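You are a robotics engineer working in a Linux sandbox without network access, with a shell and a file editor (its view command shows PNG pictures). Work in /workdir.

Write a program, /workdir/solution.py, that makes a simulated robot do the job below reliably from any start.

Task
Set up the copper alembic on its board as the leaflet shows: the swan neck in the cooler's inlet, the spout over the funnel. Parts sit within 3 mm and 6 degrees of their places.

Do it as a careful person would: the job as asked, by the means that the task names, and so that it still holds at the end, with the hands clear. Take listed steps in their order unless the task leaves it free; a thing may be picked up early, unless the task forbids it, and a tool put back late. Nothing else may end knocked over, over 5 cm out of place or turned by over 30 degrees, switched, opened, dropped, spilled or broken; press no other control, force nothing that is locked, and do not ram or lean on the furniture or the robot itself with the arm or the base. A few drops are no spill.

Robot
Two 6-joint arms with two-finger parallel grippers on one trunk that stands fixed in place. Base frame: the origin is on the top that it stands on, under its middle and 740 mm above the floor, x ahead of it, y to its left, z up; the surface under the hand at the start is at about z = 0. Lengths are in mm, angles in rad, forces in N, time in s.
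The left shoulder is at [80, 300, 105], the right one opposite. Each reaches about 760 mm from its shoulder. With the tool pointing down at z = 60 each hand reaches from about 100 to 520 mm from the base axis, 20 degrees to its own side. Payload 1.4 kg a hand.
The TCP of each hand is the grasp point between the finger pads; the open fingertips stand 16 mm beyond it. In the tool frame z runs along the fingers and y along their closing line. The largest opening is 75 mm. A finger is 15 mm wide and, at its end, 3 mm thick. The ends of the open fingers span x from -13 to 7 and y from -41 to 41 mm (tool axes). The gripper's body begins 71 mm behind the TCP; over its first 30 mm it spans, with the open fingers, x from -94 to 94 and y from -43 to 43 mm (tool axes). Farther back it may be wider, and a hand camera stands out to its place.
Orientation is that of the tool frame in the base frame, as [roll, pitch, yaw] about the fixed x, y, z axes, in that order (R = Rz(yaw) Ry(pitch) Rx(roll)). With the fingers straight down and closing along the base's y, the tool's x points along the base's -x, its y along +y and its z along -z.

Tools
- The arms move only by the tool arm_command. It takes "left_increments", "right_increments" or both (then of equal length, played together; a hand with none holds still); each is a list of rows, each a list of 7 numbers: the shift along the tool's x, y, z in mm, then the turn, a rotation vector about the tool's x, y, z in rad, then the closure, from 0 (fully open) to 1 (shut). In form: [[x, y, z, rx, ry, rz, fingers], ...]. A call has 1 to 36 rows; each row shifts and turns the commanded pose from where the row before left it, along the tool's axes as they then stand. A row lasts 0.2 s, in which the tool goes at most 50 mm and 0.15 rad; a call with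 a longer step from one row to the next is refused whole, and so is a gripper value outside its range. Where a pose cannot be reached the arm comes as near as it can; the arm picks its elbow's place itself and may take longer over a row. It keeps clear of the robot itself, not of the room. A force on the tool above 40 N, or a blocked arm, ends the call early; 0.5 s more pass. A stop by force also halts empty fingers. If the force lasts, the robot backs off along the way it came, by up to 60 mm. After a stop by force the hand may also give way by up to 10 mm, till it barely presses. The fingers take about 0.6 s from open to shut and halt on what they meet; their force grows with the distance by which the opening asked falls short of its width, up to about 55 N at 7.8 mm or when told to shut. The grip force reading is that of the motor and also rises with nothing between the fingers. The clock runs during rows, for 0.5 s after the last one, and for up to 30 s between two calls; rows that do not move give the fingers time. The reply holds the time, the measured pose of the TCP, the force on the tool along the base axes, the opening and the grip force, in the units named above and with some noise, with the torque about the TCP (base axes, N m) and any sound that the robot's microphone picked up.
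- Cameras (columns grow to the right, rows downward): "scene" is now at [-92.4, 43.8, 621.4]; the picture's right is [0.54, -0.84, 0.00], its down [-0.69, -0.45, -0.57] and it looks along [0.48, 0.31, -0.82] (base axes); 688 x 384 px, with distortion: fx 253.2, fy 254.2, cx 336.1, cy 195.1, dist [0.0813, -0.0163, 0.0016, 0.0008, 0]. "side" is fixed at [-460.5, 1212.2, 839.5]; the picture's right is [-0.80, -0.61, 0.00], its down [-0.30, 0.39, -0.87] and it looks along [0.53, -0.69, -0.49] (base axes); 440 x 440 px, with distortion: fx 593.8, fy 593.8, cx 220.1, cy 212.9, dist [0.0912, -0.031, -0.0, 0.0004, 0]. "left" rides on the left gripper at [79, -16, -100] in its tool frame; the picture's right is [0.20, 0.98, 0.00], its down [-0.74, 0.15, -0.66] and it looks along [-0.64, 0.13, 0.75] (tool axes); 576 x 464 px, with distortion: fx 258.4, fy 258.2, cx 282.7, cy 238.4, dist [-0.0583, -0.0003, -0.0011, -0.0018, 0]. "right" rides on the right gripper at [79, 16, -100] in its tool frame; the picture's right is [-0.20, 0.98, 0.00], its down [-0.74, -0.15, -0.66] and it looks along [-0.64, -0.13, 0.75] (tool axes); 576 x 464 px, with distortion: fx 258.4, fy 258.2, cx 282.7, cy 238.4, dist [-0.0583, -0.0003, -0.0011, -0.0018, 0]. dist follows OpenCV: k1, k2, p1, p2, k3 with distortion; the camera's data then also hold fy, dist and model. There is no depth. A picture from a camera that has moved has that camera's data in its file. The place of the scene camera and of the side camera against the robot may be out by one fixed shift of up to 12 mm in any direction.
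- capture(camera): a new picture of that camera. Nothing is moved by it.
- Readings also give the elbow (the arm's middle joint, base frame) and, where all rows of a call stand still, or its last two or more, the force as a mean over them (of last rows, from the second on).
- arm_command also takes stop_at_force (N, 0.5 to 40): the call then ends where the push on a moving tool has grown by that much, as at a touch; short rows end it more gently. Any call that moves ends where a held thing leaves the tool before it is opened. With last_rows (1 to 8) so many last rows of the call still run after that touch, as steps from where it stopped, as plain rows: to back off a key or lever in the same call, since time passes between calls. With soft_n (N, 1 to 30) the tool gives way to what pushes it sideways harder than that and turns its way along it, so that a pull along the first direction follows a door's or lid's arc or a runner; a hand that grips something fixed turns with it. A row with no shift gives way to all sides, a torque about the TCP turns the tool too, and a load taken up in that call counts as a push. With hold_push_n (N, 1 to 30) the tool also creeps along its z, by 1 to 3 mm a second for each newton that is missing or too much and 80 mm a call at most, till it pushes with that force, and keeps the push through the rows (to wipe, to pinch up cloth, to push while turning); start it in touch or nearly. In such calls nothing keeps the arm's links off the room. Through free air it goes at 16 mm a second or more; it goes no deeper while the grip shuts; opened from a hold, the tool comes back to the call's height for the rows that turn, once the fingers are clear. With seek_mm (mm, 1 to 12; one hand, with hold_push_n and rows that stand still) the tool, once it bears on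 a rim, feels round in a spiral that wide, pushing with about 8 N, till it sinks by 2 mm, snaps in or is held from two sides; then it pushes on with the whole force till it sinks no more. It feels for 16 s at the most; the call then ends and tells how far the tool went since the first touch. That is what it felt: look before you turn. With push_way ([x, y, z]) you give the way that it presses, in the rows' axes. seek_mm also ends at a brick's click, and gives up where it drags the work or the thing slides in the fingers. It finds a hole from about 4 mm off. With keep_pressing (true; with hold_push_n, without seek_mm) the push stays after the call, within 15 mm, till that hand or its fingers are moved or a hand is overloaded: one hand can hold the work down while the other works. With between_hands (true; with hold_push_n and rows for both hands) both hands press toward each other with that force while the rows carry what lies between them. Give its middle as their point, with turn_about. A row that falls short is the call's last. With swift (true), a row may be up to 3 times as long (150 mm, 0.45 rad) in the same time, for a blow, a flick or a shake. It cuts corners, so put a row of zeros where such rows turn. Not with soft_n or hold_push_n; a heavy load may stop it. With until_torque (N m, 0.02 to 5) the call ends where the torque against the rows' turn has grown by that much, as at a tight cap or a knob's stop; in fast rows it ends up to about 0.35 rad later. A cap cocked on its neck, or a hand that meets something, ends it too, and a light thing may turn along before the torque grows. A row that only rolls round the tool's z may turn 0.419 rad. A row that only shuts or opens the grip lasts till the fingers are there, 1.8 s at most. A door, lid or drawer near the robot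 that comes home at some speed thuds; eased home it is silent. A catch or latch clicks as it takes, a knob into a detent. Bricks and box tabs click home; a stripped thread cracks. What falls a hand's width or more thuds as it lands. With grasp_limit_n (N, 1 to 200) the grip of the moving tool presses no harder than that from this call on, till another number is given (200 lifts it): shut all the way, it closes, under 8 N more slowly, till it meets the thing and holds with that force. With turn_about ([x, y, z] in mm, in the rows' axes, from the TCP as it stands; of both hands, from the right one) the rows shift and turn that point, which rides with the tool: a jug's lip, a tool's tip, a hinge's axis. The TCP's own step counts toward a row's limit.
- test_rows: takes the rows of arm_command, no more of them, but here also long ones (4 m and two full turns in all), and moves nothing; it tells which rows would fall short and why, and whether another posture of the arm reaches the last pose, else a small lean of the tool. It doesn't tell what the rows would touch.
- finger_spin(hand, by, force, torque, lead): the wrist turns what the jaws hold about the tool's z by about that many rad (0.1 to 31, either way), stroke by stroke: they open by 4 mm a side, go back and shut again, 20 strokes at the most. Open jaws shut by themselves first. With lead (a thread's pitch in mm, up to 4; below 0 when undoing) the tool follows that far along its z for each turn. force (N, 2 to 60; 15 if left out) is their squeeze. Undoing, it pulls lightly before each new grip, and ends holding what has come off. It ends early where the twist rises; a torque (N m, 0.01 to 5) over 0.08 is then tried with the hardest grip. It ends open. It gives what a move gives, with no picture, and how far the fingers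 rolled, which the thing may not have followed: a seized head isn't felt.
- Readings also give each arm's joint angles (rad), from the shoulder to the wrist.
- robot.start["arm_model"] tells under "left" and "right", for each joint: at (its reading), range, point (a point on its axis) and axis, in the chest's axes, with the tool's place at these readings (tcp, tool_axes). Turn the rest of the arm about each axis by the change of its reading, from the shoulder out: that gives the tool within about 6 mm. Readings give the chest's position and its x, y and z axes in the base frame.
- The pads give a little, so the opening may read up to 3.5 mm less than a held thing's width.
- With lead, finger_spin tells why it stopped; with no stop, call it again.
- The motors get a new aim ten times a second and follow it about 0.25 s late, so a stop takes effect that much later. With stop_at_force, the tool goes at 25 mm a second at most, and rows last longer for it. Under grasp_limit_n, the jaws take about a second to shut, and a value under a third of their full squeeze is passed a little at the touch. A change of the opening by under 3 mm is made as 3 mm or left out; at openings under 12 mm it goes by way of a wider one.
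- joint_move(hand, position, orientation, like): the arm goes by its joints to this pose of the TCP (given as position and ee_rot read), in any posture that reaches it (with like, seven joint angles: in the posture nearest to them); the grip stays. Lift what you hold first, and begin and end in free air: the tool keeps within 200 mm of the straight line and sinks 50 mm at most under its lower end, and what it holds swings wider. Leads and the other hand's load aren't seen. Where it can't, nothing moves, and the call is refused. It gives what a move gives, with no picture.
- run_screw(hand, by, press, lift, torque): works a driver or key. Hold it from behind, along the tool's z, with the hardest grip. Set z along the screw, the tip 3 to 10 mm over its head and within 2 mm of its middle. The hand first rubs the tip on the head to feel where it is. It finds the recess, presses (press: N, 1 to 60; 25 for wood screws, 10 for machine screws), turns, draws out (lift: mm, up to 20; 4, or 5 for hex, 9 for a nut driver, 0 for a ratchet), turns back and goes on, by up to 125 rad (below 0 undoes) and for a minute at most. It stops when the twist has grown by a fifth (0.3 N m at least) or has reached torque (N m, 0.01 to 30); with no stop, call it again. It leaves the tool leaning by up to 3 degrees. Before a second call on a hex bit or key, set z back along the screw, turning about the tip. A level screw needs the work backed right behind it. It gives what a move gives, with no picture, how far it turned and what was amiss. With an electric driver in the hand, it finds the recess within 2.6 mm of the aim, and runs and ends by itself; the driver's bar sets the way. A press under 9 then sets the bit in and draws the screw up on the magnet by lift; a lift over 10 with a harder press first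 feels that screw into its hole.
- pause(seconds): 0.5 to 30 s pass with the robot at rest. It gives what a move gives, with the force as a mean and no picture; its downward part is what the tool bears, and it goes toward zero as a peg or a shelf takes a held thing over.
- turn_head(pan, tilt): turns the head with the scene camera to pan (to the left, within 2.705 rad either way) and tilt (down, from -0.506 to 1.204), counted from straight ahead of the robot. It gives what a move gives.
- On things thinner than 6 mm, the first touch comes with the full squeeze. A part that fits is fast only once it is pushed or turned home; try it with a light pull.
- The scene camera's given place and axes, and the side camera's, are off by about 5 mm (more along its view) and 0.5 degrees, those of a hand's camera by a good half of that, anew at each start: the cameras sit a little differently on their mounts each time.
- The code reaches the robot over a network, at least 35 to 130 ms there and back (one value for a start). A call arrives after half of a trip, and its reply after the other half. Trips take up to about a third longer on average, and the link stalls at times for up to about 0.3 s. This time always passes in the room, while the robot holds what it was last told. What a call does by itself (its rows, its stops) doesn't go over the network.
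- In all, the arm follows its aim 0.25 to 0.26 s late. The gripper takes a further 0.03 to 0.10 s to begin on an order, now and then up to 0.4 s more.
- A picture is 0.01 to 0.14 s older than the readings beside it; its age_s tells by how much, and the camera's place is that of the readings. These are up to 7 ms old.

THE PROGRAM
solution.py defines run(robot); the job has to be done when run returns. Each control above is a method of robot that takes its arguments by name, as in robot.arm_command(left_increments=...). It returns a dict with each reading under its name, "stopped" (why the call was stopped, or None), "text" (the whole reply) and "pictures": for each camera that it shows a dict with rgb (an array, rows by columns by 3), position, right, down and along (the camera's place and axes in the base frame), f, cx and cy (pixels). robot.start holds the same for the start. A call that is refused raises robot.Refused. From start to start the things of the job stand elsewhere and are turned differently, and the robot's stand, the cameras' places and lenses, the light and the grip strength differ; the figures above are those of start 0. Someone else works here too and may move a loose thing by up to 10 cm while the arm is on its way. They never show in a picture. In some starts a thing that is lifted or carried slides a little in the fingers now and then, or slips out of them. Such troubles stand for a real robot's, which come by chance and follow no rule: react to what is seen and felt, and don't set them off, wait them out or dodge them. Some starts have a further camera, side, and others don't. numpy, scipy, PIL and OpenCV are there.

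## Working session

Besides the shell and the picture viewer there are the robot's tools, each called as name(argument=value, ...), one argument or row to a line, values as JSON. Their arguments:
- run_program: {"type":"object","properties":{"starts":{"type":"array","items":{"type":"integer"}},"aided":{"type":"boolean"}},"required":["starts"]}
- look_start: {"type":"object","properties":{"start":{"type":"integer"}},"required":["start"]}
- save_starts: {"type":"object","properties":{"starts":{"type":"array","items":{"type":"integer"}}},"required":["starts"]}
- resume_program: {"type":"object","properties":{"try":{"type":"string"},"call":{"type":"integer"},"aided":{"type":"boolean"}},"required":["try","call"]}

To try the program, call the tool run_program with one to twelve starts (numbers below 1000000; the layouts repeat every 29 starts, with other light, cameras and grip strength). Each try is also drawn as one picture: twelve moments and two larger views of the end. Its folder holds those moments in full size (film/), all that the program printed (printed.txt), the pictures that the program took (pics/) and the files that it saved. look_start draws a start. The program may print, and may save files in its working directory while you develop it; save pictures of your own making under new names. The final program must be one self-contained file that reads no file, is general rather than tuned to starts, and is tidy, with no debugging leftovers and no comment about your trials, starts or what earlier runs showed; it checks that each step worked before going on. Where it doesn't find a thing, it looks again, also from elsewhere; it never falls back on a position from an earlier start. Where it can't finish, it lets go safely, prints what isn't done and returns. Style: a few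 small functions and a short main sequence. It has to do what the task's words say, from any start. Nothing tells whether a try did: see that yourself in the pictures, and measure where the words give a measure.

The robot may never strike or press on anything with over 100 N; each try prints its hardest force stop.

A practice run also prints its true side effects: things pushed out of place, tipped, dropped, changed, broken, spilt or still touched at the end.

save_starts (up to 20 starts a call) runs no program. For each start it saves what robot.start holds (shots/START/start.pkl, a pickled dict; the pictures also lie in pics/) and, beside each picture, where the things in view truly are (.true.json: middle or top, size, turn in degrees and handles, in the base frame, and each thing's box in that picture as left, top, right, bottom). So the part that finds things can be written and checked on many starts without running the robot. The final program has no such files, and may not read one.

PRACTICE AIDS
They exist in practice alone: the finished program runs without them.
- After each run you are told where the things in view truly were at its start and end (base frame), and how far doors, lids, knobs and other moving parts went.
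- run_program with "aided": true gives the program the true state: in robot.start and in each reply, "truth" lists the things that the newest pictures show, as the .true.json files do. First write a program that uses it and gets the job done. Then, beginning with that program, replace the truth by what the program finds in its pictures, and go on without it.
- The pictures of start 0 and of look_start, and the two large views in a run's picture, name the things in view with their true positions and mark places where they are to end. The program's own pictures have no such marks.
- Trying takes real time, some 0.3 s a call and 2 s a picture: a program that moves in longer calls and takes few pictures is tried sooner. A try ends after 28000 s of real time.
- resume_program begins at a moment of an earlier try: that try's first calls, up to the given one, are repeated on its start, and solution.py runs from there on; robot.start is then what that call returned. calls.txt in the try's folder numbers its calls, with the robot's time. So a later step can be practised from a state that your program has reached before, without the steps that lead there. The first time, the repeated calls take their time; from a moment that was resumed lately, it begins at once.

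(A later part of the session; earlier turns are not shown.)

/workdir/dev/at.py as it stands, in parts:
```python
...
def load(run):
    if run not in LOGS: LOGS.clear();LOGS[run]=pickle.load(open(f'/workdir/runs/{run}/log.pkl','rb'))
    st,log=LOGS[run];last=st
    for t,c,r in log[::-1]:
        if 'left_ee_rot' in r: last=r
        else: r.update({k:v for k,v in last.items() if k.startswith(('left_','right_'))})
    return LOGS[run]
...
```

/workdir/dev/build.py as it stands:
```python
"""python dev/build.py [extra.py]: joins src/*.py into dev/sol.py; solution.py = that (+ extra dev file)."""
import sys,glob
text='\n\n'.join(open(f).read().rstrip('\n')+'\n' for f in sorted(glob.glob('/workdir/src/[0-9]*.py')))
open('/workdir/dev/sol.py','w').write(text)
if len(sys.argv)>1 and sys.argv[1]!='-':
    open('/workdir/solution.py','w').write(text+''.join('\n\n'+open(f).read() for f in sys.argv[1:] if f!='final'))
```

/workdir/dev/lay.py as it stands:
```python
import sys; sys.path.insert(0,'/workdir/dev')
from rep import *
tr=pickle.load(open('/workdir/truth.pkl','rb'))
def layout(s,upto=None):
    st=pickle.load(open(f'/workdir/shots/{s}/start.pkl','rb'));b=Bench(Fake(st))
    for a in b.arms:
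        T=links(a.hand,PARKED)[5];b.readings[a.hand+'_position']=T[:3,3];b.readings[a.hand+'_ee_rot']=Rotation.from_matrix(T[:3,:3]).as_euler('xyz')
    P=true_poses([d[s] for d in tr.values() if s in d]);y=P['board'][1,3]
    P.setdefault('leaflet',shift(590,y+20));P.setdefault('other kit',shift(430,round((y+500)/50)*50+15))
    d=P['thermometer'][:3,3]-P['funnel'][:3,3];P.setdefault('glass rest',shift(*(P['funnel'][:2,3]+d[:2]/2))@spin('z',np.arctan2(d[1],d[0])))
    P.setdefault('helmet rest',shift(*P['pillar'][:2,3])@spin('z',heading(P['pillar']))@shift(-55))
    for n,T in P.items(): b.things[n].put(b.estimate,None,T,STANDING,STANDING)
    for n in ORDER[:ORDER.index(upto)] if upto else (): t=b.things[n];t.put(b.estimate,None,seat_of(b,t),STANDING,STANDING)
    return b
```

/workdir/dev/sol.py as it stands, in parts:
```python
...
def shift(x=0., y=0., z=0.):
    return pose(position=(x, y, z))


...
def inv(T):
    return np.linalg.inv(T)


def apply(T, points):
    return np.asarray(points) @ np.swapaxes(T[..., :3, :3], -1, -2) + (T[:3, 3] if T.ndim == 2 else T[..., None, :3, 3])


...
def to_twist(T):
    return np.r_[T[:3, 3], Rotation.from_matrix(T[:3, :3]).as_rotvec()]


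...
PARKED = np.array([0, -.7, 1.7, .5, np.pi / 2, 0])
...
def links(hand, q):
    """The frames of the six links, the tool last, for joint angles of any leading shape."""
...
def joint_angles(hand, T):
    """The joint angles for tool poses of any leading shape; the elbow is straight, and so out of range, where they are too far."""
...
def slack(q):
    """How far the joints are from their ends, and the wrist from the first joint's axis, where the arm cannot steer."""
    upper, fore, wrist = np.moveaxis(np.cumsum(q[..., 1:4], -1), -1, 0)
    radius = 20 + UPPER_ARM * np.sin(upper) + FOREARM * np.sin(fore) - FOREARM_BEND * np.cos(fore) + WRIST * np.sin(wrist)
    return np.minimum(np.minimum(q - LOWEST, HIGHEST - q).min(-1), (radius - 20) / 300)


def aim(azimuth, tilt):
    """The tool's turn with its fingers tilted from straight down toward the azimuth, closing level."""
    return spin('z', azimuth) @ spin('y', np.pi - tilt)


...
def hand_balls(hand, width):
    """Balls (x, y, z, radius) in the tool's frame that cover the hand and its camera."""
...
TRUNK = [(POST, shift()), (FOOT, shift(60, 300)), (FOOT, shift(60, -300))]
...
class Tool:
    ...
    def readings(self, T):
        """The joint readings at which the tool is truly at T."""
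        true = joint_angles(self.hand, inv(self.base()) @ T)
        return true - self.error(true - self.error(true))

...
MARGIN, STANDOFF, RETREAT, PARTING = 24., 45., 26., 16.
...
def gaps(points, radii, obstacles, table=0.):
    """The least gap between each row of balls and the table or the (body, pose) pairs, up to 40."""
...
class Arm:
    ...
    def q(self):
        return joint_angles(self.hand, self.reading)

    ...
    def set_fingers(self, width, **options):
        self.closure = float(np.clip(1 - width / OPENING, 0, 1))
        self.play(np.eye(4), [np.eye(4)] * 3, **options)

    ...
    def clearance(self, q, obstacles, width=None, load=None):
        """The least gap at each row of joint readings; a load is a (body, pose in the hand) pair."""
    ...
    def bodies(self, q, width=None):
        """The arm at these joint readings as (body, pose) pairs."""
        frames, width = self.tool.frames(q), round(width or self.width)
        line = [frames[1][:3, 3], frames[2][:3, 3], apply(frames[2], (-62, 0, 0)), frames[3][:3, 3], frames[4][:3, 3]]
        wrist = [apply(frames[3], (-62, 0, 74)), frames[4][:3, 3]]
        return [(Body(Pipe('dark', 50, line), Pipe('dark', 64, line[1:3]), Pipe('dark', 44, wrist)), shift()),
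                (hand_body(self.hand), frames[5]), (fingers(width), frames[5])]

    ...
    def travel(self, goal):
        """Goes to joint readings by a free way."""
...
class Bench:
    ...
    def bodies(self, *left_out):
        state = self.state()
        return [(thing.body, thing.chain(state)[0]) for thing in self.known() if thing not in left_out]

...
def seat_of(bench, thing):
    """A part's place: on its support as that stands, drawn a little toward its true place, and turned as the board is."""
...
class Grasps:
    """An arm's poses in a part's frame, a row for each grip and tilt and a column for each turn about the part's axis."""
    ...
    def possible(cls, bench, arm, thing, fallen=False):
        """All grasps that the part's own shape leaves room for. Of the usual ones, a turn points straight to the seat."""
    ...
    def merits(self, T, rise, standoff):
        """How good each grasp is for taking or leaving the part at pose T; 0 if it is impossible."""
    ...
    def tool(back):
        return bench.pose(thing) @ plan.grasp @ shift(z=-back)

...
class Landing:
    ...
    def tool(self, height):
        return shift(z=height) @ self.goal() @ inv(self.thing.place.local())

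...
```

```bash
cd /workdir; export OMP_NUM_THREADS=1 OPENBLAS_NUM_THREADS=1; grep -A1 "take helmet" runs/023_start{95,110,91,89,104}/trace.txt | grep plan | cut -c6-130 | sed 's/opening.*)//'; cat > /tmp/t4.py <<'E'
import sys; sys.path.insert(0,'/workdir/dev')
from lay import *
np.set_printoptions(precision=2,suppress=True,linewidth=200)
b=layout(8,'helmet');t=b.things['helmet']
for a in b.arms:
    g=Grasps.possible(b,a,t);S=seat_of(b,t);m=g.merits(S,21,RETREAT)
    for r,c in zip(*np.nonzero(m)):
        T=S@g.poses[r,c];q=a.tool.readings(np.array([T,T@shift(z=-RETREAT),shift(z=21)@T]))
        if m[r,c]>.5*m.max(): print(a.hand,g.grips[r].z,round(np.degrees(np.arccos(-T[2,2]))),c,'%.2f'%m[r,c],slack(q),a.clearance(q,b.bodies(t),g.grips[r].opening),q[2])
E
ulimit -v 1900000; timeout 300 python /tmp/t4.py | sort -k5,5r | head -24
```

```text
023_start95/trace.txt-   plan right merit 0.31 tilt 49 Grip(y=0, z=70, width=21,  True
023_start95/trace.txt-   plan right merit 0.42 tilt 42 Grip(y=0, z=33, width=57,  False
023_start95/trace.txt-   plan right merit 0.41 tilt 42 Grip(y=0, z=33, width=57,  False
023_start95/trace.txt-   plan right merit 0.40 tilt 42 Grip(y=0, z=33, width=57,  False
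023_start95/trace.txt-   plan right merit 0.35 tilt 42 Grip(y=0, z=33, width=57,  False
023_start95/trace.txt-   plan right merit 0.40 tilt 42 Grip(y=0, z=33, width=57,  False
023_start110/trace.txt-   plan right merit 0.43 tilt 28 Grip(y=0, z=70, width=21,  True
023_start110/trace.txt-   plan left merit 0.76 tilt 53 Grip(y=0, z=70, width=21,  False
023_start91/trace.txt-   plan right merit 0.42 tilt 28 Grip(y=0, z=70, width=21,  True
023_start91/trace.txt-   plan right merit 0.78 tilt 42 Grip(y=0, z=70, width=21,  False
023_start89/trace.txt-   plan left merit 0.62 tilt 53 Grip(y=0, z=70, width=21,  False
023_start104/trace.txt-   plan right merit 0.70 tilt 56 Grip(y=0, z=70, width=21,  False
023_start104/trace.txt-   plan right merit 0.63 tilt 63 Grip(y=0, z=70, width=21,  False
left 70 77 0 0.64 [0.6  0.75 0.47] [40. 40. 40.] [ 1.36  0.57  0.95  0.28  1.57 -0.  ]
left 70 77 1 0.62 [0.57 0.72 0.44] [40. 40. 40.] [1.41 0.59 0.92 0.3  1.8  0.05]
left 70 77 35 0.62 [0.57 0.72 0.44] [40. 40. 40.] [ 1.3   0.59  0.92  0.3   1.35 -0.05]
left 70 77 2 0.60 [0.48 0.63 0.33] [40. 40. 40.] [1.47 0.65 0.81 0.36 2.02 0.11]
left 70 77 34 0.60 [0.48 0.63 0.33] [40. 40. 40.] [ 1.25  0.65  0.81  0.36  1.13 -0.11]
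left 70 84 0 0.60 [0.81 0.95 0.71] [40. 40. 40.] [ 1.36  0.49  1.19 -0.    1.57 -0.  ]
left 70 84 1 0.58 [0.78 0.93 0.69] [40. 40. 40.] [1.42 0.5  1.17 0.01 1.8  0.03]
left 70 84 35 0.58 [0.78 0.93 0.69] [40. 40. 40.] [ 1.3   0.5   1.17  0.01  1.34 -0.03]
left 70 91 0 0.57 [0.96 1.11 0.88] [40. 40. 40.] [ 1.36  0.45  1.36 -0.26  1.57 -0.  ]
left 70 84 2 0.56 [0.71 0.85 0.61] [40. 40. 40.] [1.48 0.55 1.09 0.05 2.03 0.05]
left 70 84 34 0.56 [0.71 0.85 0.61] [40. 40. 40.] [ 1.24  0.55  1.09  0.05  1.11 -0.05]
left 70 91 1 0.55 [0.94 1.08 0.86] [40. 40. 40.] [ 1.42  0.47  1.34 -0.25  1.81 -0.  ]
left 70 91 35 0.55 [0.94 1.08 0.86] [40. 40. 40.] [ 1.29  0.47  1.34 -0.25  1.33  0.  ]
left 70 84 3 0.54 [0.59 0.72 0.47] [40. 40. 40.] [1.52 0.64 0.95 0.12 2.26 0.09]
left 70 84 33 0.54 [0.59 0.72 0.47] [40. 40. 40.] [ 1.19  0.64  0.95  0.12  0.89 -0.09]
left 70 91 2 0.53 [0.88 1.02 0.79] [32.68 38.78 40.  ] [ 1.48  0.51  1.27 -0.23  2.04 -0.01]
left 70 91 34 0.53 [0.88 1.02 0.79] [40. 40. 40.] [ 1.24  0.51  1.27 -0.23  1.1   0.01]
left 70 98 0 0.53 [0.95 0.9  1.01] [34.14 40.   39.84] [ 1.36  0.45  1.49 -0.5   1.57  0.  ]
left 70 91 3 0.51 [0.77 0.8  0.68] [25.93 27.43 40.  ] [ 1.53  0.58  1.16 -0.2   2.27 -0.01]
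left 70 91 33 0.51 [0.77 0.8  0.68] [40. 40. 40.] [ 1.18  0.58  1.16 -0.2   0.87  0.01]
left 70 98 1 0.51 [0.96 0.9  0.99] [33.04 40.   39.84] [ 1.42  0.46  1.47 -0.5   1.81 -0.03]
left 70 98 35 0.51 [0.96 0.9  0.99] [34.14 40.   39.84] [ 1.29  0.46  1.47 -0.5   1.33  0.03]
left 70 98 34 0.50 [0.96 0.9  0.92] [34.14 40.   39.84] [ 1.23  0.51  1.4  -0.5   1.1   0.07]
left 70 91 32 0.49 [0.6  0.58 0.5 ] [40. 40. 40.] [ 1.14  0.69  0.98 -0.14  0.66  0.02]
```

```bash
cd /workdir; cat > dev/selfc.py <<'E'
import pickle
def run(robot):
    b=Bench(robot);R=np.random.default_rng(1);out=[]
    for arm in b.arms: arm.travel(np.r_[arm.q[0], PARKED[1:]])
    arm=b.arms[1]
    arm.travel(np.r_[-1.45,PARKED[1:]]);arm.travel(joint_angles('right',shift(85,-490,190)@aim(-1.45,.45)))
    for width in (68,30):
        arm.set_fingers(width);n=0
        while n<(620 if width==68 else 280):
            T=aim(R.uniform(-np.pi,np.pi),R.uniform(-.9,.9))
            T[:3,3]=76+R.normal()*25,-440+R.uniform(-25,15),R.uniform(25,70)
            q=joint_angles('right',T)
            if slack(q)<.02: continue
            f=links('right',q);H=hand_balls('right',width);P=apply(f[5],H[:,:3])
            if gaps(P[None],H[:,3],TRUNK)[0]<1: continue
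            n+=1
            try: t=robot.test_rows(right_increments=[[*to_twist(inv(arm.reading)@T).tolist(),arm.closure]])['text']
            except robot.Refused as e: t='refused %s'%e
            out.append((q,T,width,t))
    pickle.dump(out,open('self.pkl','wb'))
    from collections import Counter
    import re
    print(Counter(re.sub(r'[-\d.]+','#',o[3])[36:150] for o in out).most_common(4))
E
python dev/build.py dev/selfc.py
```

```text
(no output)
```

run_program(
  starts=[0],
  aided=true,
)

```text
start 0: the program ran to its end; ended at 126 s after 906 calls; force stops 0; side effects: none; picture: runs/024_start0/film.png
truly, at the start (base frame, mm): still board middle [298.0, 186.0, 12.0], turned 143.0 degrees; spirit burner middle [119.0, 429.0, 26.0], turned -21.0 degrees; burner tripod middle [276.0, 440.0, 40.0], turned 126.0 degrees; copper pot middle [155.0, 590.0, 46.0], turned 11.0 degrees; herb sieve middle [342.0, 607.0, 21.0], turned 42.0 degrees; herb column middle [494.0, 528.0, 31.0], turned -95.0 degrees; cooler pillar middle [446.0, -122.0, 84.0], turned -88.0 degrees; receiver bottle middle [297.0, -243.0, 30.0], turned 92.0 degrees; small funnel middle [150.0, -36.0, 42.0], turned -69.0 degrees; coil cooler middle [305.0, -73.0, 50.0], turned 23.0 degrees; swan neck helmet middle [470.0, -76.0, 52.0], turned -63.0 degrees; still thermometer middle [171.0, -92.0, 58.0], turned -69.0 degrees; leaflet middle [605.0, 228.0, 133.0], turned -88.0 degrees; helmet rest middle [444.0, -67.0, 20.0], turned -88.0 degrees; glass rest middle [160.0, -64.0, 20.0], turned -69.0 degrees; stepped side middle [430.0, 715.0, 92.0], turned 180.0 degrees
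truly, at the end (base frame, mm): still board middle [298.0, 186.0, 12.0], turned 143.0 degrees; spirit burner middle [119.0, 429.0, 26.0], turned -21.0 degrees; burner tripod middle [276.0, 440.0, 40.0], turned 126.0 degrees; copper pot middle [155.0, 590.0, 46.0], turned 11.0 degrees; herb sieve middle [342.0, 607.0, 21.0], turned 42.0 degrees; herb column middle [494.0, 528.0, 31.0], turned -95.0 degrees; cooler pillar middle [446.0, -122.0, 84.0], turned -88.0 degrees; receiver bottle middle [297.0, -243.0, 30.0], turned 92.0 degrees; small funnel middle [150.0, -36.0, 42.0], turned -69.0 degrees; coil cooler middle [305.0, -73.0, 50.0], turned 23.0 degrees; swan neck helmet middle [470.0, -76.0, 52.0], turned -63.0 degrees; still thermometer middle [171.0, -92.0, 58.0], turned -69.0 degrees
[('', 577), ("row #: the arm would meet the robot's body; short by # mm and # rad; no clear posture reaches the last pose from h", 318), ("row #: the arm would meet the robot's body; short by # mm and # rad; another posture of the arm reaches the last p", 5)]
```

```bash
cd /workdir; export OMP_NUM_THREADS=1 OPENBLAS_NUM_THREADS=1; python dev/build.py final; cat > /tmp/t6.py <<'E'
import sys; sys.path.insert(0,'/workdir/dev')
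from rep import *
from scipy.optimize import differential_evolution
np.set_printoptions(precision=1,suppress=True,linewidth=200)
D=pickle.load(open('/workdir/runs/024_start0/self.pkl','rb'))
D0=[(d[0],d[1],68,d[3]) for d in pickle.load(open('/workdir/runs/022_start0/self.pkl','rb'))]
D=[d for d in D+D0 if ('body' in d[3] and 'no clear' in d[3]) or 'every' in d[3]]
Q=np.array([d[0] for d in D]);y=np.array(['body' in d[3] for d in D]);W=np.array([d[2] for d in D])
F=links('right',Q);T=F[5];n=900
for w in (68,30):
  print('width',w,'share accepted by |y| (rows) and z (cols)')
  for lo in range(125,165,8):
    print(lo,[ '%d/%d'%((~y[m]).sum(),m.sum()) for z in range(25,70,9) for m in [(W==w)&(np.arange(len(W))<895)&(-300-T[:,1,3]>=lo)&(-300-T[:,1,3]<lo+8)&(T[:,2,3]>=z)&(T[:,2,3]<z+9)]])
m=(~y)&(np.arange(len(W))<895)&(np.abs(T[:,1,3]+437)<6)&(T[:,2,3]<42)&(np.abs(T[:,0,3]-78)<22)
for i in np.flatnonzero(m)[:30]: print(W[i],T[i,:3,3],'z',(T[i,:3,2]*10),'x',T[i,:3,0]*10,'q6',Q[i,5].round(1))
E
ulimit -v 1900000; timeout 550 python /tmp/t6.py
```

```text
width 68 share accepted by |y| (rows) and z (cols)
125 ['6/19', '3/18', '4/20', '6/20', '8/25']
133 ['7/33', '5/17', '8/21', '13/29', '16/35']
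141 ['7/22', '10/25', '5/25', '15/26', '10/24']
149 ['15/22', '20/30', '19/28', '23/24', '15/16']
157 ['17/30', '19/23', '26/27', '30/31', '29/30']
width 30 share accepted by |y| (rows) and z (cols)
125 ['6/11', '2/9', '5/7', '5/8', '3/3']
133 ['3/6', '10/13', '9/11', '7/8', '10/11']
141 ['14/16', '15/16', '12/12', '10/11', '11/11']
149 ['10/11', '7/8', '14/14', '10/11', '16/16']
157 ['17/17', '7/7', '12/12', '19/19', '7/7']
68 [  58.5 -441.    36.7] z [ 1.8  1.7 -9.7] x [7.1 6.5 2.5] q6 0.5
68 [  63.3 -441.8   39.9] z [-1.8  3.1 -9.3] x [-4.7  8.   3.6] q6 -0.3
68 [  95.3 -432.6   29.9] z [ -0.9   0.4 -10. ] x [-9.   4.2  1. ] q6 -0.6
68 [  67.1 -437.2   41.8] z [-0.1  2.8 -9.6] x [-0.2  9.6  2.8] q6 0.0
68 [  95.7 -442.1   41. ] z [-3.3  4.4 -8.3] x [-5.   6.7  5.5] q6 -0.2
68 [  77.2 -440.    28. ] z [-0.7 -1.5 -9.9] x [ 4.1  9.  -1.7] q6 0.5
68 [  73.1 -431.4   27.1] z [ 0.4  5.7 -8.2] x [0.5 8.2 5.7] q6 0.1
68 [  73.8 -437.8   28.1] z [-2.2  4.5 -8.7] x [-3.8  7.8  5. ] q6 -0.2
68 [  76.  -438.7   25.7] z [-2.1  2.4 -9.5] x [-6.4  7.   3.2] q6 -0.4
68 [  75.7 -434.7   32.8] z [-0.   3.1 -9.5] x [-0.1  9.5  3.1] q6 0.1
68 [  59.4 -432.7   32.7] z [-0.3  2.9 -9.6] x [-1.1  9.5  2.9] q6 -0.1
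30 [  82.7 -441.6   38.3] z [-5.  -2.7 -8.3] x [-7.2 -4.   5.6] q6 -0.9
30 [  84.  -440.3   38.3] z [-1.5 -1.  -9.8] x [-8.4 -5.2  1.8] q6 -1.4
30 [  80.3 -435.2   36.2] z [-1.4  4.9 -8.6] x [-2.4  8.2  5.1] q6 -0.1
30 [  62.1 -435.1   34.2] z [-3.   6.6 -6.9] x [-2.8  6.3  7.3] q6 -0.1
30 [  81.3 -442.8   40.4] z [  0.    0.1 -10. ] x [4.1 9.1 0.1] q6 0.4
30 [  91.9 -435.1   26.9] z [-6.9 -1.3 -7.1] x [-7.  -1.3  7.1] q6 -0.6
30 [  90.1 -441.5   31.8] z [-4.9  0.9 -8.7] x [-8.5  1.6  5. ] q6 -0.6
30 [  75.7 -440.1   33.1] z [-2.3  0.2 -9.7] x [ 9.7 -0.6 -2.3] q6 1.7
30 [  88.2 -435.7   37.1] z [ 5.9  4.5 -6.7] x [5.3 4.1 7.4] q6 0.4
30 [  67.  -432.3   30.5] z [-0.3  3.9 -9.2] x [-0.6  9.2  3.9] q6 -0.0
30 [  93.1 -431.7   37.7] z [ 0.1  4.9 -8.7] x [0.2 8.7 4.9] q6 0.1
30 [  94.4 -436.7   38.6] z [ -0.5  -0.1 -10. ] x [ 9.7  2.4 -0.5] q6 1.3
30 [  65.2 -442.    27.8] z [-0.9 -1.  -9.9] x [ 6.5  7.5 -1.3] q6 0.6
30 [  87.4 -435.4   41. ] z [-1.1 -0.  -9.9] x [-9.9 -0.2  1.1] q6 -1.0
30 [  84.9 -433.9   38.2] z [ -0.7  -0.3 -10. ] x [ 9.2  3.7 -0.8] q6 1.2
```

```bash
cd /workdir; wc -l src/*; ls dev; ls runs | tail -20
```

```text
   94 src/01_math.py
  202 src/02_shapes.py
  120 src/03_parts.py
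  116 src/04_kin.py
  177 src/05_picture.py
   51 src/05b_colour.py
  132 src/06_fit.py
  197 src/07_arm.py
  208 src/08_bench.py
  155 src/09_find.py
  163 src/10_plan.py
  137 src/11_handle.py
  144 src/12_task.py
 1896 total
__pycache__
aid.py
asm.py
at.py
ba.py
build.py
calib1.py
calib2.py
calib3.py
calib4.py
collect.py
colour.py
ed.py
est.py
ex.py
fd.py
fing.py
fitall.py
fitunder.py
ft.py
geo.py
geo2.py
ident.py
kin.py
lay.py
meet.py
mkV.py
near.py
pics.py
plan2.py
plantest.py
plot.py
prop.py
rect.py
rep.py
replay.py
rv.py
selfc.py
sheet.py
show.py
slides.py
sol.py
surv.py
tru.py
views.py
vis.py
watch.py
018_start58
018_start61
018_start63
019_start61
019_start63
019_start65
019_start75
020_start0
021_start66
021_start72
021_start73
021_start82
022_start0
023_start102
023_start104
023_start110
023_start89
023_start91
023_start95
024_start0
```

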